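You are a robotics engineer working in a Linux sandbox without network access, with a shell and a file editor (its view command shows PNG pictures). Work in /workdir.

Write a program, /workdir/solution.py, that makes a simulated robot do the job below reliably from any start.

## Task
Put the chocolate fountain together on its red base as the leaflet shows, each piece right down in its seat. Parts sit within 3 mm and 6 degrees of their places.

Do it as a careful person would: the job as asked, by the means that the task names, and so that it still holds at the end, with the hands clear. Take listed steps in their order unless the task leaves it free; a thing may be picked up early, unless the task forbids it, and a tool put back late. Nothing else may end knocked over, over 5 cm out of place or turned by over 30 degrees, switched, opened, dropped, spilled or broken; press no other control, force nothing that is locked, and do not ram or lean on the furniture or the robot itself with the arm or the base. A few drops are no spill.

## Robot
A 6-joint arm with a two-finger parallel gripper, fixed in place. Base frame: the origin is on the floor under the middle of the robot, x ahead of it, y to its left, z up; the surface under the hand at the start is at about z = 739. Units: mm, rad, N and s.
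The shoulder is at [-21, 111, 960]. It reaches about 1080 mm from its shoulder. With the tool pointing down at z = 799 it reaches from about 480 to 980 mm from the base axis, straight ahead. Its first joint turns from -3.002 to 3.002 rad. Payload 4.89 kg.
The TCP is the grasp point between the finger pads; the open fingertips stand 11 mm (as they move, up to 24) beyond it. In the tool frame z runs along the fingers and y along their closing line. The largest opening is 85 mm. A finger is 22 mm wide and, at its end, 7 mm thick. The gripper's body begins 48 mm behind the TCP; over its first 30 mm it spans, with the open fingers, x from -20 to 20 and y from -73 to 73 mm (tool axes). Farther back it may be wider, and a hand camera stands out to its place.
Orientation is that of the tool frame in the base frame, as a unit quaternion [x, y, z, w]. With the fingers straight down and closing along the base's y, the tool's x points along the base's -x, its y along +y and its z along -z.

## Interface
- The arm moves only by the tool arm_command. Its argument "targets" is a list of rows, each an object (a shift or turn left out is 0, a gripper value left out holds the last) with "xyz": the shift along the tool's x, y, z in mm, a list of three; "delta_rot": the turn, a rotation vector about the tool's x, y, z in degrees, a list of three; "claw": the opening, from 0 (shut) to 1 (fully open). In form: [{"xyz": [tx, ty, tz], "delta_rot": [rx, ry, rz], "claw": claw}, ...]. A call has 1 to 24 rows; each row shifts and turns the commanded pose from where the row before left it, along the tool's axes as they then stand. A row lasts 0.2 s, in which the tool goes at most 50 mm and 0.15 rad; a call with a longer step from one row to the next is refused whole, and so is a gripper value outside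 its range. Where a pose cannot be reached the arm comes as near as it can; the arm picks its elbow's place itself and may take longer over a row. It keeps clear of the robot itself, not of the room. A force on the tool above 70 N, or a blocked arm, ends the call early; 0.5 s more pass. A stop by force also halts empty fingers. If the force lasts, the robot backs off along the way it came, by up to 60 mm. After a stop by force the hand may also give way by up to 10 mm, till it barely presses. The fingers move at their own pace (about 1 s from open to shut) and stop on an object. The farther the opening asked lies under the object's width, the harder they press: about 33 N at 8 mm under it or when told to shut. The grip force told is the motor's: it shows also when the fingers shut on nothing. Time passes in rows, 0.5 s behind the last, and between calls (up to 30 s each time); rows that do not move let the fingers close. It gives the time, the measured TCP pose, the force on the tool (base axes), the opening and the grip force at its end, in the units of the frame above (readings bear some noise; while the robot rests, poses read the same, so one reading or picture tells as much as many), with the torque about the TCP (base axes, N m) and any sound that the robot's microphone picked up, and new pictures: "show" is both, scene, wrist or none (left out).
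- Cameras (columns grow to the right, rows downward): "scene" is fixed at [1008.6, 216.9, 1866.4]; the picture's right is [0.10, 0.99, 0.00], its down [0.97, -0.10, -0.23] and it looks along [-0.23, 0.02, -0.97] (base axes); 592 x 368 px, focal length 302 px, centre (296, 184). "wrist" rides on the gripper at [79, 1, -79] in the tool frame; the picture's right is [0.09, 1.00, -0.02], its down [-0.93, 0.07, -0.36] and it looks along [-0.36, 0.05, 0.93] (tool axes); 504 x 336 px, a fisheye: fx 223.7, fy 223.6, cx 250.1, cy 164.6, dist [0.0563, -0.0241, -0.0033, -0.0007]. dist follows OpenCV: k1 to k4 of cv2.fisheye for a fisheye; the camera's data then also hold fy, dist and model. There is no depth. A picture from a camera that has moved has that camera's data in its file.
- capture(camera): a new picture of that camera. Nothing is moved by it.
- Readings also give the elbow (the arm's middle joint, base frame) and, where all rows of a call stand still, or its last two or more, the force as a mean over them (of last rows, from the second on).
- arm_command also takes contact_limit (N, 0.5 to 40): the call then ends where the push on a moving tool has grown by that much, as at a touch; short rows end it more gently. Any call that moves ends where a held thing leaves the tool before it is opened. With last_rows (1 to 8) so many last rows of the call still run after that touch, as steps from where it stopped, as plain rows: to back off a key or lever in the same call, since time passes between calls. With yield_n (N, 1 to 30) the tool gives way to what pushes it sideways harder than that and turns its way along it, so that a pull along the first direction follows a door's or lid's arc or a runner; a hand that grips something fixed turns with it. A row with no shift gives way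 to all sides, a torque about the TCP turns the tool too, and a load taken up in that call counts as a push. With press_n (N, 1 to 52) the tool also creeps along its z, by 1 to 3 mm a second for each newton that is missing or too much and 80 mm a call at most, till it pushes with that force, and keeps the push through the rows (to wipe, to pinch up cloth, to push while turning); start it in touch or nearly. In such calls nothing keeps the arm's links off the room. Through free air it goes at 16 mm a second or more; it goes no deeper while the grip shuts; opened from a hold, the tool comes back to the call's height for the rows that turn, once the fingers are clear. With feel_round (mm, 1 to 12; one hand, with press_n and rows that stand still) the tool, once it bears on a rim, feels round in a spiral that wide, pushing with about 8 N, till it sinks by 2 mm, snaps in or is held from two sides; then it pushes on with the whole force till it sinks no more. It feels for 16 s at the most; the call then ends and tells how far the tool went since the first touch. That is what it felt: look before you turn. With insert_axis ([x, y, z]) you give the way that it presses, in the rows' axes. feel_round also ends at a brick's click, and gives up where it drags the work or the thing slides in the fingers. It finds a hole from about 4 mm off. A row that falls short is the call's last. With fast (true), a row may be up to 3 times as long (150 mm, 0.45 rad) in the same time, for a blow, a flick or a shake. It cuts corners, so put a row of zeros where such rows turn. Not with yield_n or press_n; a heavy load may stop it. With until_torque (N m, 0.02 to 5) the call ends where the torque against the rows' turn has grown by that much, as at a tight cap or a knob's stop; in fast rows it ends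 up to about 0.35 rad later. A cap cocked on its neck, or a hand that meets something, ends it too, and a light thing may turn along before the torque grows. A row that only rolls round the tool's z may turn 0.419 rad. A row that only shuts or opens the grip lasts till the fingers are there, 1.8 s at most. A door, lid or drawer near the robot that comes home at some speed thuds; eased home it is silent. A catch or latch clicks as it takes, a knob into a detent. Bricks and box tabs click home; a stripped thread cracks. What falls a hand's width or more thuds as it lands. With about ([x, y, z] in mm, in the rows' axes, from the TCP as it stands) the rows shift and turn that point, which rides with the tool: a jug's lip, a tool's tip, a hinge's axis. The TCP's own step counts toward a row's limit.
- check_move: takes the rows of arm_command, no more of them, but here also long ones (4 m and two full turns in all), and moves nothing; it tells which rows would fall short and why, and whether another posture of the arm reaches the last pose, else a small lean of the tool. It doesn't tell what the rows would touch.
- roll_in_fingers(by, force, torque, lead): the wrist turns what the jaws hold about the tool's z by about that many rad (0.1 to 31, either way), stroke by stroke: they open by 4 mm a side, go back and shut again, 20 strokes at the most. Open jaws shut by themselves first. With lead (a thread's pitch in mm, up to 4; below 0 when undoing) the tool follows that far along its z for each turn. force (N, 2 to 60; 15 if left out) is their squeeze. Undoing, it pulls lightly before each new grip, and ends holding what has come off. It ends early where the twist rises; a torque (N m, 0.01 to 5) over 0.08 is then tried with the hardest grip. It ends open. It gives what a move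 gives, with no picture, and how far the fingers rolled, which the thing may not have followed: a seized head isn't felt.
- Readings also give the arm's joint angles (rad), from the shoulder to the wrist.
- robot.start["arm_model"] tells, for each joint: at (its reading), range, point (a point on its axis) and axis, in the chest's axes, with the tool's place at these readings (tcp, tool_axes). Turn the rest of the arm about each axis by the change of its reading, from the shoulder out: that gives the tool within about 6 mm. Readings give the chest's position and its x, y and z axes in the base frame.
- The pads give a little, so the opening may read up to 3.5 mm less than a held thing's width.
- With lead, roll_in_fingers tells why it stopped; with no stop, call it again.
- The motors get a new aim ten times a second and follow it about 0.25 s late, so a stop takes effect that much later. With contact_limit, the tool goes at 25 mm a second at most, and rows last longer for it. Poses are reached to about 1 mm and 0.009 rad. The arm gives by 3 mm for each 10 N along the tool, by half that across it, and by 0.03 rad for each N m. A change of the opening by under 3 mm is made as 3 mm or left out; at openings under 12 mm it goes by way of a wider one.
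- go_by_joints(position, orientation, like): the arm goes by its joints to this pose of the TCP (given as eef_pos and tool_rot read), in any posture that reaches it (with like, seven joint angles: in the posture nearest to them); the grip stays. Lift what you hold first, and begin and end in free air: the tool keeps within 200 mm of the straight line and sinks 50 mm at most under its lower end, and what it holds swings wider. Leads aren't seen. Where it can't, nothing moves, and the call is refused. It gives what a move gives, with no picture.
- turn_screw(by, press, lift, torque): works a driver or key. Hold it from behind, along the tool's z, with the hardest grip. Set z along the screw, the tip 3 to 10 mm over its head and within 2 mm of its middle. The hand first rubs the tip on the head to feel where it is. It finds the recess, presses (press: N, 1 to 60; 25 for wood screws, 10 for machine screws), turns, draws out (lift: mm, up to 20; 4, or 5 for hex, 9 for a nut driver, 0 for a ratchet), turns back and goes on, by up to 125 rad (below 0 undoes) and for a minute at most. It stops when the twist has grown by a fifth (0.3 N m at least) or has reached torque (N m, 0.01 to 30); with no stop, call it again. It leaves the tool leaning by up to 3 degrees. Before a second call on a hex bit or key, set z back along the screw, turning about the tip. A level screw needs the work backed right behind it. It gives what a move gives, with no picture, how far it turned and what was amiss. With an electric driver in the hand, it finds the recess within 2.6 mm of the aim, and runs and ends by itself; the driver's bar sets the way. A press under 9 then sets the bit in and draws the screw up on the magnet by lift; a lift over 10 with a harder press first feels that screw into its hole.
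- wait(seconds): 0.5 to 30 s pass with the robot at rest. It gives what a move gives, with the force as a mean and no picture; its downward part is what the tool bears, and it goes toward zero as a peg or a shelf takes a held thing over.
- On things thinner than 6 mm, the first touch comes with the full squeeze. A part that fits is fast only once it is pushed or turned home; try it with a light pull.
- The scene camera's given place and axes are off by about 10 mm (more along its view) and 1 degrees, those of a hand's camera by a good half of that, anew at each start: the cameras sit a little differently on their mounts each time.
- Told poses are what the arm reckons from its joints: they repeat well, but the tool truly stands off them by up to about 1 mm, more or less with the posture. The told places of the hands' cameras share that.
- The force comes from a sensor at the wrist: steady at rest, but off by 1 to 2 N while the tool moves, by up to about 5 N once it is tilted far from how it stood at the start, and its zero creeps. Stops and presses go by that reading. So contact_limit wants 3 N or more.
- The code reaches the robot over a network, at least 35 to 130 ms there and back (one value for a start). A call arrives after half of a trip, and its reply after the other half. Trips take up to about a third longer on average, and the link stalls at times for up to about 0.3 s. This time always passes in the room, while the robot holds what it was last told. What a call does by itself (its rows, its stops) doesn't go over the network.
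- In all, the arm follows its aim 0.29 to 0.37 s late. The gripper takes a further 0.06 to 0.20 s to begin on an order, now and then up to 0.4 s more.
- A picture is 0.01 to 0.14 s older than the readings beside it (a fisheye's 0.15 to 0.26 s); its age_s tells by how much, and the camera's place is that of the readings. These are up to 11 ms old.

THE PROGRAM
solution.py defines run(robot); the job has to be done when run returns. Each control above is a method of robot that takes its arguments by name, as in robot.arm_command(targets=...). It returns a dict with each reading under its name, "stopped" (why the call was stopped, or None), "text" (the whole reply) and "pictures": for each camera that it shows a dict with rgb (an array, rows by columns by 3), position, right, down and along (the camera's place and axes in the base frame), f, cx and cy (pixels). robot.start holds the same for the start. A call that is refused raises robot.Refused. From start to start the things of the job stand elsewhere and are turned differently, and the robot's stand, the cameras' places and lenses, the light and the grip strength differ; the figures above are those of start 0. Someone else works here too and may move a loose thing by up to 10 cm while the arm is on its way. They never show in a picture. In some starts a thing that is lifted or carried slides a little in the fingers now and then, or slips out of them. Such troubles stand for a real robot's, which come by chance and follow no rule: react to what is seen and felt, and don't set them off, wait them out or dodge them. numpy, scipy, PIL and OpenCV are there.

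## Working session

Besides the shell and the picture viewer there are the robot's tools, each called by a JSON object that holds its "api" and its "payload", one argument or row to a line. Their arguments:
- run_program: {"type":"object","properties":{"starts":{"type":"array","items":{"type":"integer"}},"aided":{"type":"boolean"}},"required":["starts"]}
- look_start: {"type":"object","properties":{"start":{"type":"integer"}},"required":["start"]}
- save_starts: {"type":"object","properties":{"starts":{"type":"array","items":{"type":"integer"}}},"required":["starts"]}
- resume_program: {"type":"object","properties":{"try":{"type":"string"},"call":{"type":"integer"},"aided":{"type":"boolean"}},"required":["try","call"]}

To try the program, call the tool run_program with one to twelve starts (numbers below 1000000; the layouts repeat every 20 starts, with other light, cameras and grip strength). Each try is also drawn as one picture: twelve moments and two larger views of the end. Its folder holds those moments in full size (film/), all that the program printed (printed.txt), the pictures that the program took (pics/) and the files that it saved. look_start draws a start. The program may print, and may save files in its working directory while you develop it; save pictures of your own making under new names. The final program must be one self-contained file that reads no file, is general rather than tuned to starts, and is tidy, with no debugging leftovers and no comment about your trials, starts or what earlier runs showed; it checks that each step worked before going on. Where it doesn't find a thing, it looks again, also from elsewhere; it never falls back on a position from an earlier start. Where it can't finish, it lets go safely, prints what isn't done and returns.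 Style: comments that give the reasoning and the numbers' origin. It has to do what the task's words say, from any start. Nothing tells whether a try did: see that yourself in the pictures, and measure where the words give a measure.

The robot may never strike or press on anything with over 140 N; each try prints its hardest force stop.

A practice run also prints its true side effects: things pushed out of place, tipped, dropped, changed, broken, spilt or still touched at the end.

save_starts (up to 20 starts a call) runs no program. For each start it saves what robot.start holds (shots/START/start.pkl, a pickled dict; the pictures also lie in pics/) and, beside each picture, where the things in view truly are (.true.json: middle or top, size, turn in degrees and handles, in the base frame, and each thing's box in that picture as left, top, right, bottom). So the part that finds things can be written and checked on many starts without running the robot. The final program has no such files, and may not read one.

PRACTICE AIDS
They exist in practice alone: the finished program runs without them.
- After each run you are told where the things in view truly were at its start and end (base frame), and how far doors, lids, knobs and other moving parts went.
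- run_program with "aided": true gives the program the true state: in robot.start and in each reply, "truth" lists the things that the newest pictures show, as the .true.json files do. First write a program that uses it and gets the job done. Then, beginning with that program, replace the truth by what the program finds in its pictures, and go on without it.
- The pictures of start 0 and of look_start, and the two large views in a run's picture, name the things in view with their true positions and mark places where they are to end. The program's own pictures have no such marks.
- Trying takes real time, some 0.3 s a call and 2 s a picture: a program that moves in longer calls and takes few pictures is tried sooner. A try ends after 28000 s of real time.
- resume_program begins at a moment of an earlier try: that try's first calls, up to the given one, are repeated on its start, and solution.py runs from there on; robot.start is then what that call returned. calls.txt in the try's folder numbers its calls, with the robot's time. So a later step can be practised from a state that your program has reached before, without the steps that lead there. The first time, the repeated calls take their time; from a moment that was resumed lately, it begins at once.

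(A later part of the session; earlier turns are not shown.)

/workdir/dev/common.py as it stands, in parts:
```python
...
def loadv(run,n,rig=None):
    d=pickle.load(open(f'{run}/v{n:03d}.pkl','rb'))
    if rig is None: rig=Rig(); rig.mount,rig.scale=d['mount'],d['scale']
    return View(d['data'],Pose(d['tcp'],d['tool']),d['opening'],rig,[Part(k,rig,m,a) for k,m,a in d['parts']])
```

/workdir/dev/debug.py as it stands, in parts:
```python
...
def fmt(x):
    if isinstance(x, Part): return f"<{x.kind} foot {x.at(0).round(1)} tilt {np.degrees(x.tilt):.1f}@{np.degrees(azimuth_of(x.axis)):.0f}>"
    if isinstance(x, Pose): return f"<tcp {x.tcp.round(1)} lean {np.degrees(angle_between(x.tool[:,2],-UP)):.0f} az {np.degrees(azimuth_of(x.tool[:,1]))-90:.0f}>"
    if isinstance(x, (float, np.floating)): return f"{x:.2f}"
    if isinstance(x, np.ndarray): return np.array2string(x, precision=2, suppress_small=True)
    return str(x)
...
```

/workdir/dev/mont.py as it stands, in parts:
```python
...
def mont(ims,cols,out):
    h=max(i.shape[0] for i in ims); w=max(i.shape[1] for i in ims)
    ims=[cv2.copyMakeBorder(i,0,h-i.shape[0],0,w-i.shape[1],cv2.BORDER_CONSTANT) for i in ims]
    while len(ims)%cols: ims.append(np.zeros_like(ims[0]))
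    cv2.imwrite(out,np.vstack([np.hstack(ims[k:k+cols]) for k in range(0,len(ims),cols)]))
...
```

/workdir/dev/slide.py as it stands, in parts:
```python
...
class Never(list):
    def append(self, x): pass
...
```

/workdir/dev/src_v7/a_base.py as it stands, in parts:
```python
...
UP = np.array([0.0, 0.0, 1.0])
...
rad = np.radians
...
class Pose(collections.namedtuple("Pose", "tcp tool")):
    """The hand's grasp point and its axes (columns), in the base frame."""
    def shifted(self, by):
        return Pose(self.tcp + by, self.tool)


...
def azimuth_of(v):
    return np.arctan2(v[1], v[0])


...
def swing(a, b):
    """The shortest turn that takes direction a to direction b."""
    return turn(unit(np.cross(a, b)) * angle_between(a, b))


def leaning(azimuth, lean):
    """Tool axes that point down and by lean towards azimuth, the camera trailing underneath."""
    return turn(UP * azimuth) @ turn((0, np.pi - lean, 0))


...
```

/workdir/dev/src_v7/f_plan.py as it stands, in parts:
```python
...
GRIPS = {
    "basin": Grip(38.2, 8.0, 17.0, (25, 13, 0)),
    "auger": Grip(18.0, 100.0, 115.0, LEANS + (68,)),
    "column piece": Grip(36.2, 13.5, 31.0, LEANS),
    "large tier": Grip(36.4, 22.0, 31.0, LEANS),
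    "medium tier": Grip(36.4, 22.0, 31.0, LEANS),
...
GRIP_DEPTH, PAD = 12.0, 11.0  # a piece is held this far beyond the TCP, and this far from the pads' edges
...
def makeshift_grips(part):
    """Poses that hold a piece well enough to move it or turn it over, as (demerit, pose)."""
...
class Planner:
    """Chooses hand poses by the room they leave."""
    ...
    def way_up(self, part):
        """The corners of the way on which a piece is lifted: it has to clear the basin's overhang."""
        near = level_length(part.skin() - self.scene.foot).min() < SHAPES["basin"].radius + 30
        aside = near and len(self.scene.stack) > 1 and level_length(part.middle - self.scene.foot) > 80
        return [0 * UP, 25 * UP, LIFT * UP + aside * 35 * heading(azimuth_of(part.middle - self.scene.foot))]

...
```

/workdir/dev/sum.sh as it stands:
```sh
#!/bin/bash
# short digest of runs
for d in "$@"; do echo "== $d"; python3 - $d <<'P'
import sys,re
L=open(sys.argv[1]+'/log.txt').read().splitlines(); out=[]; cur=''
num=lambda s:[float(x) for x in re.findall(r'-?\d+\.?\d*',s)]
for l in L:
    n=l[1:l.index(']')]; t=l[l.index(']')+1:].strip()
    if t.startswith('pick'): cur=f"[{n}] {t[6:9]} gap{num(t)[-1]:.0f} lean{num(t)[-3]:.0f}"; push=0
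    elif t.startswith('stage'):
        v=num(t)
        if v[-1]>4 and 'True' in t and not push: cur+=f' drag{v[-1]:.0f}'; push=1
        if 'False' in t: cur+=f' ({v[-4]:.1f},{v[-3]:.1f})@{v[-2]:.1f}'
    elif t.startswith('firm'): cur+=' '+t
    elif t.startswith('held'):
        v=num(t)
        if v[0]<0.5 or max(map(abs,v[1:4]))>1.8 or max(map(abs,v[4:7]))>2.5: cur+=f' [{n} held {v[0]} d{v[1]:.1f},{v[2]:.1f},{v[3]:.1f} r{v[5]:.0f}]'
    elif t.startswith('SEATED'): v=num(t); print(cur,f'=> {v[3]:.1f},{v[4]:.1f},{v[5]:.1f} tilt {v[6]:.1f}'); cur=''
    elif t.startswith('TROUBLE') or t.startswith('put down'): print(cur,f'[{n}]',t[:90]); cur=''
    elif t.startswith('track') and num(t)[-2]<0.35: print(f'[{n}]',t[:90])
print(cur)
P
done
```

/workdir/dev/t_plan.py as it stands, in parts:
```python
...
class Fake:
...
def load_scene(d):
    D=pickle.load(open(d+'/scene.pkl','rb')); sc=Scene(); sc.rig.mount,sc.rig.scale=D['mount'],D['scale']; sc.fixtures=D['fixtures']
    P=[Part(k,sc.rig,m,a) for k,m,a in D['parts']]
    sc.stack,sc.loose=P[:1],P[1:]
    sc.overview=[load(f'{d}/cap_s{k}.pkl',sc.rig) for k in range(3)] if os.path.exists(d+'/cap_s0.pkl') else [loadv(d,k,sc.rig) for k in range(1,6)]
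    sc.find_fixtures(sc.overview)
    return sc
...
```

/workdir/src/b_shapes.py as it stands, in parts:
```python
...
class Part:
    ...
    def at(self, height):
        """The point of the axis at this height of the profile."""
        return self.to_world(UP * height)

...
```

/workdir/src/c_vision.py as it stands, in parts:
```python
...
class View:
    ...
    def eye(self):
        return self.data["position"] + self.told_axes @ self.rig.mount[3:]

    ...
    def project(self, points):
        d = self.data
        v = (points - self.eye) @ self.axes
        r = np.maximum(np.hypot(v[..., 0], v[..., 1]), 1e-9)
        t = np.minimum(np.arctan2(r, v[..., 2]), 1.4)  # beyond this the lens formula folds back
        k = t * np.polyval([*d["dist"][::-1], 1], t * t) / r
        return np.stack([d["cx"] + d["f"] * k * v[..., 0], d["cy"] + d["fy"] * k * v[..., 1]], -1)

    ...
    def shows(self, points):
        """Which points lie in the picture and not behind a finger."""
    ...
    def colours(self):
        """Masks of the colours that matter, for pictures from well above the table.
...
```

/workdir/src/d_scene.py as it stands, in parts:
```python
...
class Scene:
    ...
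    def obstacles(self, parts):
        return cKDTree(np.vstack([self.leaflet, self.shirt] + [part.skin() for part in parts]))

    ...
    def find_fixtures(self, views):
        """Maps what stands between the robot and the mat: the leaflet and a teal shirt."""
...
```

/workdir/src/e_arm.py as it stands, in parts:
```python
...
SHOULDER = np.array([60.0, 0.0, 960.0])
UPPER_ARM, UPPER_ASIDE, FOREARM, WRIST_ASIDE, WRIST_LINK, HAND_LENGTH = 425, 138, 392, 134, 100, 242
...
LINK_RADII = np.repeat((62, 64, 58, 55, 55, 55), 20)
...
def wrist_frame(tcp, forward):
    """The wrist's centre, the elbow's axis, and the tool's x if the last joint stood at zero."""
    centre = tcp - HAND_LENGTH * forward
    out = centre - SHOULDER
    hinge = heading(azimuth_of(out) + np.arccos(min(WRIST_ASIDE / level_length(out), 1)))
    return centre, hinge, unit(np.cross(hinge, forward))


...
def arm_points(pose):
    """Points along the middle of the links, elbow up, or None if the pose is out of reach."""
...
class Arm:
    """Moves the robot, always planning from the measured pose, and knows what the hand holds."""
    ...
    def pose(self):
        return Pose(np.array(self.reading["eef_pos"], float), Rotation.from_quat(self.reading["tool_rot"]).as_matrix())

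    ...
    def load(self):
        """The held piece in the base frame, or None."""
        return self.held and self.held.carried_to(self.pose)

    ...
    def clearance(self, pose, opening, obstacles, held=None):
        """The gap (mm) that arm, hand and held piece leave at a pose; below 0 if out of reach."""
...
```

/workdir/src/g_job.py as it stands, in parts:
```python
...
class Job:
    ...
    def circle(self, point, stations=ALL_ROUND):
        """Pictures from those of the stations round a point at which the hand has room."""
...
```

```bash
cd /workdir; ls shots | tr '\n' ' '; ls pics | head; dev/sum.sh runs/031_start26524 runs/031_start27545 runs/031_start31629 | cut -c1-150
```

```text
0 1 10 100 101 102 103 104 105 106 107 108 109 11 110 111 112 113 114 115 116 117 118 119 12 120 121 122 123 124 125 126 127 128 129 13 130 131 132 133 134 135 136 137 138 139 14 15 16 17 18 19 2 3 4 5 6 7 8 9 == runs/031_start26524
[12] bas gap35 lean25 (0.0,-0.0)@-0.1 => -0.5,-0.1,-0.2 tilt 0.2
[24] col gap56 lean1 [29] put down <tcp [774.5 173.9 782.5] lean 0 az -0> <column piece foot [749.2 175.  770.2] til
[33] aug gap33 lean42 (0.3,0.2)@-0.3 => -0.3,0.1,0.5 tilt 0.0
[45] col gap41 lean29 drag9 (-0.7,0.4)@-0.2 => -1.5,0.2,-0.3 tilt 0.1
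[59] lar gap59 lean42 (-0.3,-0.6)@0.3 => -0.3,-0.3,0.1 tilt 0.4
[73] col gap41 lean42 drag13 (0.6,-0.3)@-0.0 => 0.6,0.3,-0.1 tilt 1.3
[87] med gap35 lean32 (0.4,-0.1)@0.2 => 0.2,-0.1,0.2 tilt 0.3
[101] col gap31 lean42 drag14 (-0.2,0.3)@0.0 => 0.2,0.3,-0.2 tilt 1.1
[115] sma gap30 lean42 (-0.5,-0.0)@0.7 => -0.4,0.1,1.1 tilt 0.1
[129] cro gap60 lean40 (-0.1,-0.3)@-0.2 => -0.7,-0.2,-0.3 tilt 0.6

== runs/031_start27545
[12] bas gap37 lean25 (0.5,0.3)@-0.2 => 0.4,-0.0,-0.3 tilt 0.1
[24] aug gap30 lean42 (0.4,0.0)@-0.5 => -0.6,0.5,-0.6 tilt 1.0
[36] col gap20 lean42 drag16 (-0.2,0.3)@-0.1 => 1.4,-0.3,-0.7 tilt 0.8
[50] lar gap60 lean42 (0.5,0.0)@0.6 [61 held 0.47 d-0.1,-0.1,-0.1 r-0] => 0.2,-0.1,0.7 tilt 0.3
[64] col gap27 lean41 drag12 (-0.1,0.2)@-0.1 => -0.2,0.4,-0.2 tilt 0.8
[78] med gap46 lean41 (-0.1,-0.3)@0.4 => -0.2,-0.0,0.4 tilt 0.1
[92] col gap35 lean40 [93] TROUBLE the column piece does not lie as it was seen before
[102] col gap26 lean34 drag21 (0.1,-0.1)@0.4 => -0.5,0.2,-0.0 tilt 0.9
[116] sma gap37 lean42 (-0.5,-0.0)@1.0 => -0.2,-0.2,1.1 tilt 0.1
[128] cro gap59 lean40 (-0.7,0.1)@-0.5 => -1.2,0.3,-0.3 tilt 0.6

== runs/031_start31629
[12] bas gap59 lean25 (-0.2,0.4)@0.1 => -0.1,0.2,-0.1 tilt 0.1
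[24] aug gap48 lean42 (-0.3,-0.0)@-0.1 => -0.6,-0.1,-0.2 tilt 0.4
[36] col gap40 lean42 drag14 (-0.3,-0.2)@-0.2 => -0.6,-0.3,-0.2 tilt 0.4
[50] lar gap34 lean42 [52] TROUBLE the large tier does not lie as it was seen before
[61] lar gap60 lean42 (-0.6,-0.5)@0.9 => -0.7,-0.5,0.4 tilt 0.5
[75] col gap41 lean42 drag17 (-0.1,-0.1)@-0.4 => 0.1,0.3,-0.1 tilt 0.7
[89] med gap57 lean36 (0.2,-0.1)@0.6 => -0.3,-0.4,0.6 tilt 0.4
[103] col gap30 lean38 drag18 (0.3,0.0)@-0.4 => 0.0,-0.1,-0.2 tilt 1.0
[117] sma gap60 lean42 (0.2,0.5)@1.0 => 0.1,0.1,0.7 tilt 0.4
[131] cro gap60 lean36 (-0.2,-0.7)@-0.1 => -0.2,-0.6,-0.2 tilt 0.5
```

View /workdir/runs/031_start32650/film.png

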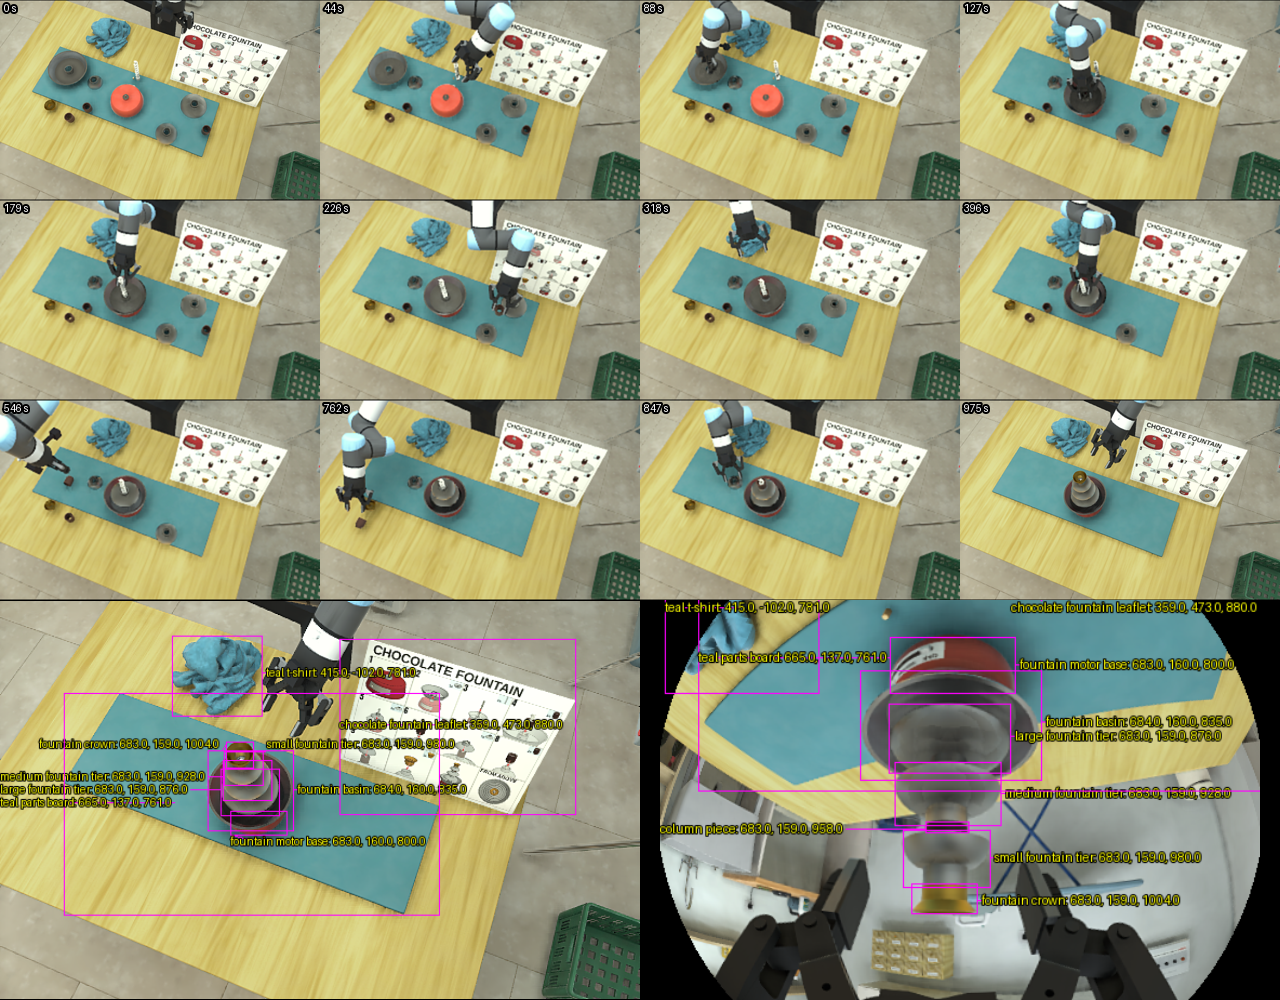

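{"api": "run_program", "payload": {
  "starts": [33671,34692,35713,36734,37757,38782,39811,40832]
}}

```text
start 33671: the program ran to its end; ended at 763 s after 501 calls; force stops 0; side effects: none; picture: runs/032_start33671/film.png
truly, at the start (base frame, mm): fountain motor base middle [869.0, -63.0, 792.0], turned 86.0 degrees; fountain basin middle [700.0, -365.0, 770.0], turned -163.0 degrees; fountain auger middle [679.0, -65.0, 835.0], turned -19.0 degrees; column piece middle [848.0, -235.0, 772.0], turned -114.0 degrees; large fountain tier middle [776.0, 176.0, 769.0], turned 116.0 degrees; column piece middle [1020.0, 311.0, 760.0], turned -11.0 degrees; medium fountain tier middle [971.0, 129.0, 769.0], turned -102.0 degrees; column piece middle [882.0, -287.0, 772.0], turned -146.0 degrees; small fountain tier middle [691.0, -183.0, 769.0], turned -159.0 degrees; fountain crown middle [922.0, -402.0, 754.0], turned 132.0 degrees; teal t-shirt middle [484.0, -258.0, 772.0], its own corners (two of the hem, then the upper outer ends) [[460.0, -243.0, 773.0], [474.0, -291.0, 740.0], [520.0, -203.0, 740.0], [513.0, -377.0, 740.0]], the middle of its top edge [528.0, -289.0, 741.0], 18% lying open
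truly, at the end (base frame, mm): fountain motor base middle [869.0, -63.0, 792.0], turned 86.0 degrees; fountain basin middle [869.0, -64.0, 827.0], turned -92.0 degrees; large fountain tier middle [869.0, -64.0, 869.0], turned 41.0 degrees; medium fountain tier middle [869.0, -64.0, 921.0], turned -99.0 degrees; column piece middle [869.0, -64.0, 951.0], turned -176.0 degrees; small fountain tier middle [870.0, -64.0, 973.0], turned 93.0 degrees; fountain crown middle [870.0, -64.0, 997.0], turned 153.0 degrees; teal parts board middle [804.0, -79.0, 752.0], turned 81.0 degrees; chocolate fountain leaflet middle [579.0, 232.0, 872.0], turned 77.0 degrees
Trouble: the column piece slipped out of the fingers.
The fountain is put together; each piece was felt and seen to sit in its seat.

start 34692: the simulator could not run this start; take another

start 35713: the program ran to its end; ended at 765 s after 508 calls; force stops 0; side effects: none; picture: runs/032_start35713/film.png
truly, at the start (base frame, mm): fountain motor base middle [736.0, -35.0, 794.0], turned 83.0 degrees; fountain basin middle [613.0, -319.0, 772.0], turned -40.0 degrees; fountain auger middle [579.0, 24.0, 836.0], turned 50.0 degrees; column piece middle [695.0, -201.0, 774.0], turned 118.0 degrees; large fountain tier middle [698.0, 353.0, 771.0], turned -63.0 degrees; column piece middle [851.0, 303.0, 774.0], turned 117.0 degrees; medium fountain tier middle [779.0, 155.0, 771.0], turned -2.0 degrees; column piece middle [803.0, -229.0, 763.0], turned 115.0 degrees; small fountain tier middle [576.0, -149.0, 771.0], turned -127.0 degrees; fountain crown middle [799.0, -317.0, 757.0], turned 135.0 degrees; teal parts board middle [677.0, -13.0, 755.0], turned 80.0 degrees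; chocolate fountain leaflet middle [457.0, 319.0, 875.0], turned 81.0 degrees
truly, at the end (base frame, mm): fountain motor base middle [736.0, -35.0, 794.0], turned 83.0 degrees; fountain basin middle [736.0, -35.0, 828.0], turned 3.0 degrees; fountain auger middle [736.0, -35.0, 901.0], turned 44.0 degrees; large fountain tier middle [736.0, -36.0, 869.0], turned -139.0 degrees; medium fountain tier middle [736.0, -36.0, 920.0], turned 43.0 degrees; column piece middle [736.0, -36.0, 949.0], turned 114.0 degrees; small fountain tier middle [737.0, -35.0, 971.0], turned 127.0 degrees; fountain crown middle [736.0, -35.0, 995.0], turned 165.0 degrees; teal parts board middle [677.0, -13.0, 755.0], turned 80.0 degrees; chocolate fountain leaflet middle [457.0, 319.0, 875.0], turned 81.0 degrees; teal t-shirt middle [377.0, -177.0, 775.0], its own corners (two of the hem, then the upper outer ends) [[352.0, -162.0, 776.0], [367.0, -210.0, 743.0], [411.0, -121.0, 743.0], [407.0, -295.0, 743.0]], the middle of its top edge [421.0, -206.0, 744.0], 18% lying open
Trouble: the auger has slid down to its end.
The fountain is put together; each piece was felt and seen to sit in its seat.

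start 36734: the program ran to its end; ended at 701 s after 489 calls; force stops 0; side effects: none; picture: runs/032_start36734/film.png
truly, at the start (base frame, mm): fountain motor base middle [650.0, -34.0, 795.0], turned 79.0 degrees; fountain basin middle [551.0, -326.0, 773.0], turned -103.0 degrees; fountain auger middle [531.0, -6.0, 837.0], turned 120.0 degrees; column piece middle [676.0, -177.0, 775.0], turned -157.0 degrees; large fountain tier middle [613.0, 287.0, 772.0], turned -122.0 degrees; column piece middle [726.0, 348.0, 775.0], turned 148.0 degrees; medium fountain tier middle [847.0, 111.0, 761.0], turned -10.0 degrees; column piece middle [710.0, -337.0, 775.0], turned -108.0 degrees; small fountain tier middle [516.0, -173.0, 772.0], turned -73.0 degrees; fountain crown middle [737.0, -433.0, 758.0], turned -123.0 degrees; teal t-shirt middle [347.0, -221.0, 776.0], its own corners (two of the hem, then the upper outer ends) [[322.0, -207.0, 777.0], [338.0, -254.0, 744.0], [379.0, -163.0, 744.0], [382.0, -338.0, 744.0]], the middle of its top edge [393.0, -248.0, 745.0], 18% lying open; teal parts board middle [633.0, -32.0, 756.0], turned 82.0 degrees
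truly, at the end (base frame, mm): fountain motor base middle [650.0, -34.0, 795.0], turned 79.0 degrees; fountain basin middle [649.0, -34.0, 830.0], turned -37.0 degrees; large fountain tier middle [650.0, -34.0, 871.0], turned 148.0 degrees; medium fountain tier middle [650.0, -34.0, 922.0], turned 39.0 degrees; column piece middle [650.0, -34.0, 951.0], turned -90.0 degrees; small fountain tier middle [651.0, -34.0, 973.0], turned -85.0 degrees; fountain crown middle [650.0, -34.0, 997.0], turned -78.0 degrees; teal parts board middle [633.0, -32.0, 756.0], turned 82.0 degrees; chocolate fountain leaflet middle [408.0, 249.0, 876.0], turned 81.0 degrees; teal t-shirt middle [347.0, -221.0, 776.0], its own corners (two of the hem, then the upper outer ends) [[322.0, -207.0, 777.0], [338.0, -254.0, 744.0], [379.0, -163.0, 744.0], [382.0, -338.0, 744.0]], the middle of its top edge [393.0, -248.0, 745.0], 18% lying open
Trouble: the column piece does not lie as it was seen before.
The fountain is put together; each piece was felt and seen to sit in its seat.

start 37757: the program ran to its end; ended at 711 s after 459 calls; force stops 0; side effects: none; picture: runs/032_start37757/film.png
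truly, at the start (base frame, mm): fountain motor base middle [815.0, 235.0, 799.0], turned -49.0 degrees; fountain basin middle [744.0, -73.0, 776.0], turned -23.0 degrees; fountain auger middle [650.0, 218.0, 843.0], turned 132.0 degrees; column piece middle [812.0, 86.0, 778.0], turned 175.0 degrees; large fountain tier middle [629.0, 553.0, 775.0], turned 117.0 degrees; column piece middle [763.0, 570.0, 778.0], turned 77.0 degrees; medium fountain tier middle [866.0, 663.0, 770.0], turned 87.0 degrees; column piece middle [903.0, -49.0, 778.0], turned -146.0 degrees; small fountain tier middle [656.0, 74.0, 775.0], turned -145.0 degrees; fountain crown middle [962.0, -200.0, 761.0], turned 70.0 degrees; chocolate fountain leaflet middle [435.0, 542.0, 878.0], turned 98.0 degrees; teal t-shirt middle [495.0, -4.0, 778.0], its own corners (two of the hem, then the upper outer ends) [[468.0, 4.0, 778.0], [494.0, -38.0, 746.0], [513.0, 60.0, 746.0], [556.0, -110.0, 746.0]], the middle of its top edge [546.0, -20.0, 746.0], 18% lying open; teal parts board middle [746.0, 213.0, 758.0], turned 96.0 degrees
truly, at the end (base frame, mm): fountain motor base middle [815.0, 235.0, 799.0], turned -49.0 degrees; fountain basin middle [816.0, 235.0, 835.0], turned 15.0 degrees; fountain auger middle [815.0, 235.0, 912.0], turned 143.0 degrees; column piece middle [815.0, 235.0, 908.0], turned 124.0 degrees; large fountain tier middle [815.0, 234.0, 878.0], turned 1.0 degrees; medium fountain tier middle [872.0, 662.0, 770.0], turned 83.0 degrees; column piece middle [903.0, -49.0, 778.0], turned -146.0 degrees; small fountain tier middle [656.0, 74.0, 775.0], turned -145.0 degrees; fountain crown middle [962.0, -200.0, 761.0], turned 70.0 degrees; chocolate fountain leaflet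 middle [440.0, 545.0, 878.0], turned 99.0 degrees
Trouble: the large tier slipped out of the fingers.
Trouble: the medium tier slipped out of the fingers.
Trouble: the hand cannot get at the medium tier.
Trouble: the hand cannot get at the medium tier.
Trouble: the hand cannot get at the medium tier.
Not done: putting on the medium tier, putting on the column piece, putting on the small tier, putting on the crown, the last check.

start 38782: the program ran to its end; ended at 729 s after 488 calls; force stops 0; side effects: none; picture: runs/032_start38782/film.png
truly, at the start (base frame, mm): fountain motor base middle [804.0, 48.0, 800.0], turned 67.0 degrees; fountain basin middle [689.0, -329.0, 778.0], turned 180.0 degrees; fountain auger middle [645.0, 78.0, 842.0], turned -12.0 degrees; column piece middle [758.0, -143.0, 780.0], turned -178.0 degrees; large fountain tier middle [719.0, 218.0, 777.0], turned 36.0 degrees; column piece middle [960.0, 440.0, 769.0], turned -128.0 degrees; medium fountain tier middle [886.0, 276.0, 777.0], turned 22.0 degrees; column piece middle [879.0, -256.0, 769.0], turned -119.0 degrees; small fountain tier middle [618.0, -194.0, 777.0], turned -145.0 degrees; fountain crown middle [881.0, -167.0, 763.0], turned -102.0 degrees; teal t-shirt middle [444.0, -115.0, 781.0], its own corners (two of the hem, then the upper outer ends) [[420.0, -100.0, 782.0], [433.0, -148.0, 749.0], [480.0, -59.0, 749.0], [471.0, -234.0, 749.0]], the middle of its top edge [488.0, -145.0, 750.0], 18% lying open
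truly, at the end (base frame, mm): fountain motor base middle [804.0, 48.0, 800.0], turned 67.0 degrees; fountain basin middle [804.0, 48.0, 835.0], turned -134.0 degrees; large fountain tier middle [804.0, 48.0, 876.0], turned 126.0 degrees; medium fountain tier middle [804.0, 48.0, 927.0], turned 21.0 degrees; column piece middle [804.0, 48.0, 956.0], turned -77.0 degrees; small fountain tier middle [804.0, 48.0, 978.0], turned -17.0 degrees; fountain crown middle [805.0, 48.0, 1002.0], turned -72.0 degrees; teal parts board middle [748.0, 41.0, 761.0], turned 79.0 degrees; chocolate fountain leaflet middle [545.0, 403.0, 881.0], turned 75.0 degrees; teal t-shirt middle [444.0, -115.0, 781.0], its own corners (two of the hem, then the upper outer ends) [[420.0, -100.0, 782.0], [433.0, -148.0, 749.0], [480.0, -59.0, 749.0], [471.0, -234.0, 749.0]], the middle of its top edge [488.0, -145.0, 750.0], 18% lying open
Trouble: the column piece does not lie as it was seen before.
The fountain is put together; each piece was felt and seen to sit in its seat.

start 39811: the program ran to its end; ended at 771 s after 521 calls; force stops 0; side effects: none; picture: runs/032_start39811/film.png
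truly, at the start (base frame, mm): fountain motor base middle [869.0, -63.0, 792.0], turned 86.0 degrees; fountain basin middle [700.0, -365.0, 770.0], turned -163.0 degrees; fountain auger middle [679.0, -65.0, 835.0], turned -19.0 degrees; column piece middle [848.0, -235.0, 772.0], turned -114.0 degrees; large fountain tier middle [776.0, 176.0, 769.0], turned 116.0 degrees; column piece middle [1020.0, 311.0, 760.0], turned -11.0 degrees; medium fountain tier middle [971.0, 129.0, 769.0], turned -102.0 degrees; column piece middle [882.0, -287.0, 772.0], turned -146.0 degrees; small fountain tier middle [691.0, -183.0, 769.0], turned -159.0 degrees; fountain crown middle [922.0, -402.0, 754.0], turned 132.0 degrees; teal t-shirt middle [484.0, -258.0, 772.0], its own corners (two of the hem, then the upper outer ends) [[460.0, -243.0, 773.0], [474.0, -291.0, 740.0], [520.0, -203.0, 740.0], [513.0, -377.0, 740.0]], the middle of its top edge [528.0, -289.0, 741.0], 18% lying open
truly, at the end (base frame, mm): fountain motor base middle [869.0, -63.0, 792.0], turned 86.0 degrees; fountain basin middle [869.0, -64.0, 827.0], turned -92.0 degrees; large fountain tier middle [868.0, -64.0, 869.0], turned 39.0 degrees; medium fountain tier middle [869.0, -64.0, 921.0], turned -99.0 degrees; column piece middle [869.0, -64.0, 950.0], turned -176.0 degrees; small fountain tier middle [869.0, -64.0, 973.0], turned 93.0 degrees; fountain crown middle [869.0, -64.0, 997.0], turned 153.0 degrees; teal parts board middle [804.0, -79.0, 752.0], turned 81.0 degrees; chocolate fountain leaflet middle [579.0, 232.0, 872.0], turned 77.0 degrees
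Trouble: the column piece does not lie as it was seen before.
The fountain is put together; each piece was felt and seen to sit in its seat.

start 40832: the program ran to its end; ended at 739 s after 491 calls; force stops 0; side effects: none; picture: runs/032_start40832/film.png
truly, at the start (base frame, mm): fountain motor base middle [636.0, 428.0, 803.0], turned 56.0 degrees; fountain basin middle [631.0, 37.0, 780.0], turned -142.0 degrees; fountain auger middle [509.0, 334.0, 847.0], turned -86.0 degrees; column piece middle [688.0, 258.0, 782.0], turned -73.0 degrees; large fountain tier middle [502.0, 575.0, 779.0], turned -163.0 degrees; column piece middle [633.0, 819.0, 782.0], turned 132.0 degrees; medium fountain tier middle [655.0, 655.0, 779.0], turned -11.0 degrees; column piece middle [749.0, 127.0, 782.0], turned 31.0 degrees; small fountain tier middle [616.0, 210.0, 779.0], turned -151.0 degrees; fountain crown middle [853.0, 49.0, 764.0], turned 21.0 degrees; teal parts board middle [603.0, 373.0, 761.0], turned 103.0 degrees; teal t-shirt middle [394.0, 72.0, 781.0], its own corners (two of the hem, then the upper outer ends) [[366.0, 75.0, 781.0], [398.0, 37.0, 749.0], [402.0, 137.0, 749.0], [470.0, -24.0, 749.0]], the middle of its top edge [447.0, 63.0, 749.0], 18% lying open; chocolate fountain leaflet middle [252.0, 635.0, 881.0], turned 102.0 degrees
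truly, at the end (base frame, mm): fountain motor base middle [636.0, 428.0, 803.0], turned 56.0 degrees; fountain basin middle [635.0, 428.0, 839.0], turned -142.0 degrees; fountain auger middle [636.0, 428.0, 917.0], turned -74.0 degrees; large fountain tier middle [636.0, 429.0, 883.0], turned -73.0 degrees; medium fountain tier middle [636.0, 429.0, 937.0], turned 35.0 degrees; column piece middle [636.0, 429.0, 968.0], turned 96.0 degrees; small fountain tier middle [636.0, 429.0, 991.0], turned 174.0 degrees; fountain crown middle [636.0, 429.0, 1016.0], turned 66.0 degrees; teal parts board middle [603.0, 373.0, 761.0], turned 103.0 degrees; chocolate fountain leaflet middle [252.0, 635.0, 881.0], turned 102.0 degrees; teal t-shirt middle [394.0, 72.0, 781.0], its own corners (two of the hem, then the upper outer ends) [[366.0, 75.0, 781.0], [398.0, 37.0, 749.0], [402.0, 137.0, 749.0], [470.0, -24.0, 749.0]], the middle of its top edge [447.0, 63.0, 749.0], 18% lying open
Trouble: the column piece does not lie as it was seen before.
The fountain is put together; each piece was felt and seen to sit in its seat.
```

```bash
cd /workdir && cat dev/t_17.py; grep -v cand runs/032_start37757/log.txt | grep -A22 "pick <medium" | cut -c1-190
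```

```text
import sys; runs=sys.argv[1:]; sys.argv=['']
exec(open('dev/t_plan.py').read())
for d in runs:
    sc=load_scene(d); arm=Arm(Fake(pickle.load(open(d+'/start.pkl','rb'))),sc); pl=Planner(arm,sc)
    part=[p for p in sc.loose if p.kind=='medium tier'][0]; ob=sc.obstacles(sc.stack); grip=GRIPS[part.kind]
    print(d,fmt(part),sc.leaflet.mean(0))
    for lean in range(20,76,4):
        row=[]
        for a in range(-60,61,6):
            tool=swing(UP,part.axis)@leaning(azimuth_of(part.middle-SHOULDER)+rad(a),rad(lean))
            ae=min((grip.shallowest-grip.lowest+1)/max(abs(tool[:,0]@part.axis),0.1),16)
            p=Pose(part.at(grip.shallowest)-tool@(PAD-ae,0,GRIP_DEPTH+PAD),tool)
            row.append(min(arm.clearance(p.shifted(s),56,ob) for s in pl.way_up(part)[:int(os.environ.get('N',3))]))
        print(lean,' '.join('%3.0f'%g for g in row))
[91] pick <medium tier foot [864.8 661.7 751.1] tilt 6.2@-11> <tcp [855.  648.7 797.8] lean 46 az 39> gap 6.58
[92]   seen <medium tier foot [864.2 662.7 752.4] tilt 7.5@38> 0.78
[93]   seen <medium tier foot [864.  662.6 752.6] tilt 7.4@38> 0.80
[94]   seen <medium tier foot [863.9 662.5 752.7] tilt 7.2@37> 0.72
[95]   held 0.69 d [-0.12  0.51  0.03] rot [ 0.17 -0.02 -0.2 ] <medium tier foot [863.7 663.  752.9] tilt 7.1@39> w 37.30 F [-1.38, -0.27, 2.54]
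[95]   SLIP at <tcp [853.4 655.6 869.8] lean 43 az 40> 15.20 stopped in row 9: the held thing left the tool; the commanded pose is now the measured one
[95] TROUBLE the medium tier slipped out of the fingers
[100]   fountain basin 0.72 [ 0.29 -0.46  0.  ] 0.72
[103]   stock <column piece foot [903.9 -48.6 757.4] tilt 1.6@148>
[103]   stock <medium tier foot [870.8 662.6 751.5] tilt 8.3@31>
[103]   stock <crown foot [ 962.5 -198.9  746.2] tilt 2.5@-63>
[103]   stock <small tier foot [656.5  75.  756.4] tilt 1.0@-113>
[110] TROUBLE the hand cannot get at the medium tier
[115]   fountain basin 0.76 [ 0.34 -0.23 -0.  ] 0.75
[118]   stock <column piece foot [903.9 -48.6 757.4] tilt 1.6@148>
[118]   stock <medium tier foot [869.7 662.1 751.9] tilt 7.6@33>
[118]   stock <crown foot [ 962.5 -198.9  746.2] tilt 2.5@-63>
[118]   stock <small tier foot [656.5  75.  756.4] tilt 1.0@-113>
[125] TROUBLE the hand cannot get at the medium tier
[130]   fountain basin 0.74 [ 0.33 -0.44 -0.  ] 0.73
[133]   stock <column piece foot [903.9 -48.6 757.4] tilt 1.6@148>
[133]   stock <medium tier foot [869.7 662.1 752. ] tilt 7.6@33>
[133]   stock <crown foot [ 962.5 -198.9  746.2] tilt 2.5@-63>
```

```bash
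cd /workdir && cat > dev/t_17b.py <<'E'
import sys; sys.argv=['']
exec(open('dev/t_plan.py').read())
QUIET=True
d='runs/032_start37757'
sc=load_scene(d); arm=Arm(Fake(pickle.load(open(d+'/start.pkl','rb'))),sc); pl=Planner(arm,sc)
P=loadv(d,119,sc.rig).parts; sc.stack,sc.loose=P[:6],P[6:]
part=[p for p in sc.loose if p.kind=='medium tier'][0]; grip=GRIPS[part.kind]
print(fmt(part))
def span(pose):
    c,h,b=wrist_frame(pose.tcp,pose.tool[:,2]); return np.linalg.norm(c+WRIST_LINK*b-WRIST_ASIDE*h-SHOULDER)
for first_view in (1,96,111,126):
    sc.find_fixtures([loadv(d,k,sc.rig) for k in range(first_view,first_view+5)])
    L=sc.leaflet; top=L[L[:,2]>L[:,2].max()-1]; print('leaflet',L.mean(0),top[top[:,1].argmin()],top[top[:,1].argmax()])
    ob=sc.obstacles(sc.stack)
    G=[(min(arm.clearance(g.shifted(s),56,ob) for s in pl.way_up(part)),dm,g) for dm,g in makeshift_grips(part) if arm_points(g) is not None]
    for c,dm,g in sorted(G,key=first)[::-1][:3]:
        l=arm_points(g); gaps=ob.query(l)[0]-LINK_RADII; i=gaps.argmin()
        print('  ',round(c,1),dm,fmt(g),round(span(g)),'link',i//20,i%20,l[i],ob.data[ob.query(l[i])[1]],gaps.reshape(6,20).min(1))
for lean in range(30,66,3):
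    row=[]
    for a in range(-40,41,5):
        tool=swing(UP,part.axis)@leaning(azimuth_of(part.middle-SHOULDER)+rad(a),rad(lean))
        ae=min((grip.shallowest-grip.lowest+1)/max(abs(tool[:,0]@part.axis),0.1),16)
        p=Pose(part.at(grip.shallowest)-tool@(PAD-ae,0,GRIP_DEPTH+PAD),tool)
        row.append(min(arm.clearance(p.shifted(s),56,ob) for s in pl.way_up(part)))
    print(lean,' '.join('%3.0f'%g for g in row))
E
python3 dev/t_17b.py; grep -H "pick <medium" runs/*_start{17,37,57,77,97,19397,37757}/log.txt 2>/dev/null | cut -c1-190
```

```text
<medium tier foot [869.7 662.1 751.9] tilt 7.6@33>
leaflet [457.53 543.49 875.26] [ 410.88  322.28 1006.46] [ 354.04  744.48 1006.46]
   -1 15 <tcp [856.  656.9 797.2] lean 54 az 24> 782 link 1 11 [ 368.34  294.13 1023.58] [ 410.88  322.28 1006.46] [ 15.77 -10.2    5.83  64.46  64.1  159.59]
   -1 15 <tcp [858.8 652.4 797.2] lean 54 az 39> 772 link 1 7 [ 369.32  299.98 1038.86] [ 410.88  322.28 1006.46] [  2.96  -6.78  19.45   7.5   83.94 175.08]
   -1.3 14 <tcp [859.6 653.  798.6] lean 48 az 39> 777 link 1 7 [ 367.29  300.2  1045.67] [ 410.88  322.28 1006.46] [  8.33  -1.35  26.45  15.52 103.26 188.62]
leaflet [462.03 555.99 875.26] [ 419.89  333.88 1006.46] [ 354.47  754.83 1006.46]
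   9.8 14 <tcp [859.6 653.  798.6] lean 48 az 39> 777 link 1 7 [ 367.29  300.2  1045.67] [ 419.89  333.88 1006.46] [ 17.22   9.75  26.45  15.52  96.4  188.62]
   9.2 13 <tcp [860.3 653.5 799.7] lean 42 az 39> 787 link 1 7 [ 366.56  301.28 1044.47] [ 419.89  333.88 1006.46] [ 17.18   9.15  41.02  31.99 117.38 202.44]
   6.1 14 <tcp [856.9 657.3 798.6] lean 48 az 24> 787 link 1 10 [ 363.35  299.98 1030.35] [ 419.89  333.88 1006.46] [ 27.13   6.12  13.63  66.32  78.8  180.41]
leaflet [464.53 538.99 875.26] [ 423.04  316.76 1006.46] [ 356.4   737.51 1006.46]
   4.9 14 <tcp [859.6 653.  798.6] lean 48 az 39> 777 link 1 9 [ 376.14  284.88 1045.67] [ 423.04  316.76 1006.46] [ 17.48   4.94  26.45  15.52  96.34 188.62]
   4.2 13 <tcp [860.3 653.5 799.7] lean 42 az 39> 787 link 1 9 [ 375.46  286.   1044.47] [ 423.04  316.76 1006.46] [ 17.5    4.22  34.34  31.99 117.32 202.44]
   -0.7 14 <tcp [856.9 657.3 798.6] lean 48 az 24> 787 link 2 4 [471.34 276.72 999.68] [437.52 319.05 981.07] [ 27.53  -0.43  -0.71  66.32  78.8  180.51]
leaflet [467.03 519.49 875.26] [ 424.89  297.38 1006.46] [ 359.47  718.33 1006.46]
   -1 15 <tcp [858.8 652.4 797.2] lean 54 az 39> 772 link 1 10 [ 382.53  276.97 1038.86] [ 424.89  297.38 1006.46] [ 11.5   -6.9   16.62   7.5   77.63 175.08]
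   -1.5 14 <tcp [859.6 653.  798.6] lean 48 az 39> 777 link 1 11 [ 384.99  269.57 1045.67] [ 424.89  297.38 1006.46] [ 16.53  -1.53  18.47  15.52  96.98 188.62]
   -2.4 13 <tcp [860.3 653.5 799.7] lean 42 az 39> 787 link 1 11 [ 384.35  270.72 1044.47] [ 424.89  297.38 1006.46] [ 16.54  -2.37  17.95  31.99 117.94 202.44]
30  -1  -1  -1  -1  -1  -1  -1  -1  -1  -1  -1  -1  -1  -1  -1  -1  -1
33  -1  -1  -1  -1  -1  -1  -1  -1  -1  -1  -1  -1  -1  -1  -1  -1  -1
36  -1  -1  -1  -1  -1  -1  -1  -1  -1  -1  -1  -1  -1  -1  -1  -1  -1
39  -1  -1  -1  -1  -1  -1  -1  -1  -1  -1  -1  -1  -1  -1  -1  -1  -1
42  -1  -1  -1  -1  -1  -1  -1  -1 -16 -17  -1  -1  -1  -1  -1  -1  -1
45  -1  -1  -1  -1  -1 -16 -12 -10  -9 -10 -14 -19  -1  -1  -1  -1  -1
48  -1  -1  -1  -1 -25 -13  -8  -5  -4  -6  -9 -14 -22  -1  -1  -1  -1
51  -1  -1  -1 -22 -26 -14  -5  -3  -2  -3  -6 -12 -19 -28  -1  -1  -1
54  -1  -1  -1 -40 -27 -15  -4  -2  -1  -2  -6 -12 -18 -27 -33  -1  -1
57  -1  -1 -40 -42 -29 -16  -5  -3  -2  -4 -16 -26 -28 -29 -35  -1  -1
60  -1  -1 -54 -44 -31 -18  -7  -5  -5  -9 -26 -39 -42 -24 -30 -37  -1
63  -1  -1 -53 -43 -29 -15  -3  -1  -1  -6 -21 -31 -34 -37 -44 -45  -1
runs/020_start57/log.txt:[101] pick <medium tier foot [862.6 661.7 750.4] tilt 7.4@38> <tcp [852.8 653.4 798. ] lean 43 az 39> gap 4.88
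runs/020_start57/log.txt:[110] pick <medium tier foot [ 753.3 -104.2  757.7] tilt 0.3@-123> <tcp [ 746.7 -109.2  805.1] lean 42 az 36> gap 45.71
runs/022_start77/log.txt:[78] pick <medium tier foot [865.8 660.2 750.9] tilt 7.7@30> <tcp [856.6 651.3 798.6] lean 42 az 39> gap 3.47
runs/022_start77/log.txt:[87] pick <medium tier foot [755.  455.1 757.4] tilt 0.5@-123> <tcp [751.2 447.6 804.8] lean 42 az 63> gap 29.51
runs/024_start97/log.txt:[78] pick <medium tier foot [864.9 661.4 750.1] tilt 7.9@42> <tcp [855.  653.7 797.9] lean 42 az 39> gap 1.45
runs/024_start97/log.txt:[87] pick <medium tier foot [754.4 455.3 757.9] tilt 0.2@-15> <tcp [750.9 448.1 805.4] lean 42 az 63> gap 29.88
runs/030_start19397/log.txt:[78] pick <medium tier foot [863.8 663.4 749.7] tilt 7.6@39> <tcp [854.1 655.2 797.4] lean 42 az 40> gap 3.48
runs/030_start19397/log.txt:[91] pick <medium tier foot [864.3 663.2 749.7] tilt 8.1@40> <tcp [854.  654.8 796.4] lean 48 az 40> gap 3.11
runs/030_start19397/log.txt:[100] pick <medium tier foot [714.6 535.6 757.1] tilt 0.4@-67> <tcp [711.9 527.8 804.5] lean 42 az 69> gap 31.89
runs/032_start37757/log.txt:[91] pick <medium tier foot [864.8 661.7 751.1] tilt 6.2@-11> <tcp [855.  648.7 797.8] lean 46 az 39> gap 6.58
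```

```bash
cd /workdir && cat > dev/t_17c.py <<'E'
import sys; sys.argv=['']
exec(open('dev/t_plan.py').read())
QUIET=True
d='runs/032_start37757'
sc=load_scene(d); ims=[]
for fv in (1,126):
    vs=[loadv(d,k,sc.rig) for k in range(fv,fv+5)]
    sc.find_fixtures(vs); L=sc.leaflet.reshape(44,-1,3); B=np.vstack([L[0],L[-1],L[:,0],L[:,-1]])
    for v in sorted(vs,key=lambda v:-v.eye[1])[:4]:
        im=v.data['rgb'][:,:,::-1].copy(); m=v.colours['grey']; im[m]=(0.6*im[m]+np.array([100,0,100])).clip(0,255)
        for q in v.project(B[v.shows(B)]): cv2.circle(im,tuple(q.round().astype(int)),1,(0,255,0),-1)
        ims.append(im)
mont(ims,4,'dev/a.png')
E
python3 dev/t_17c.py
```

```text
(no output)
```

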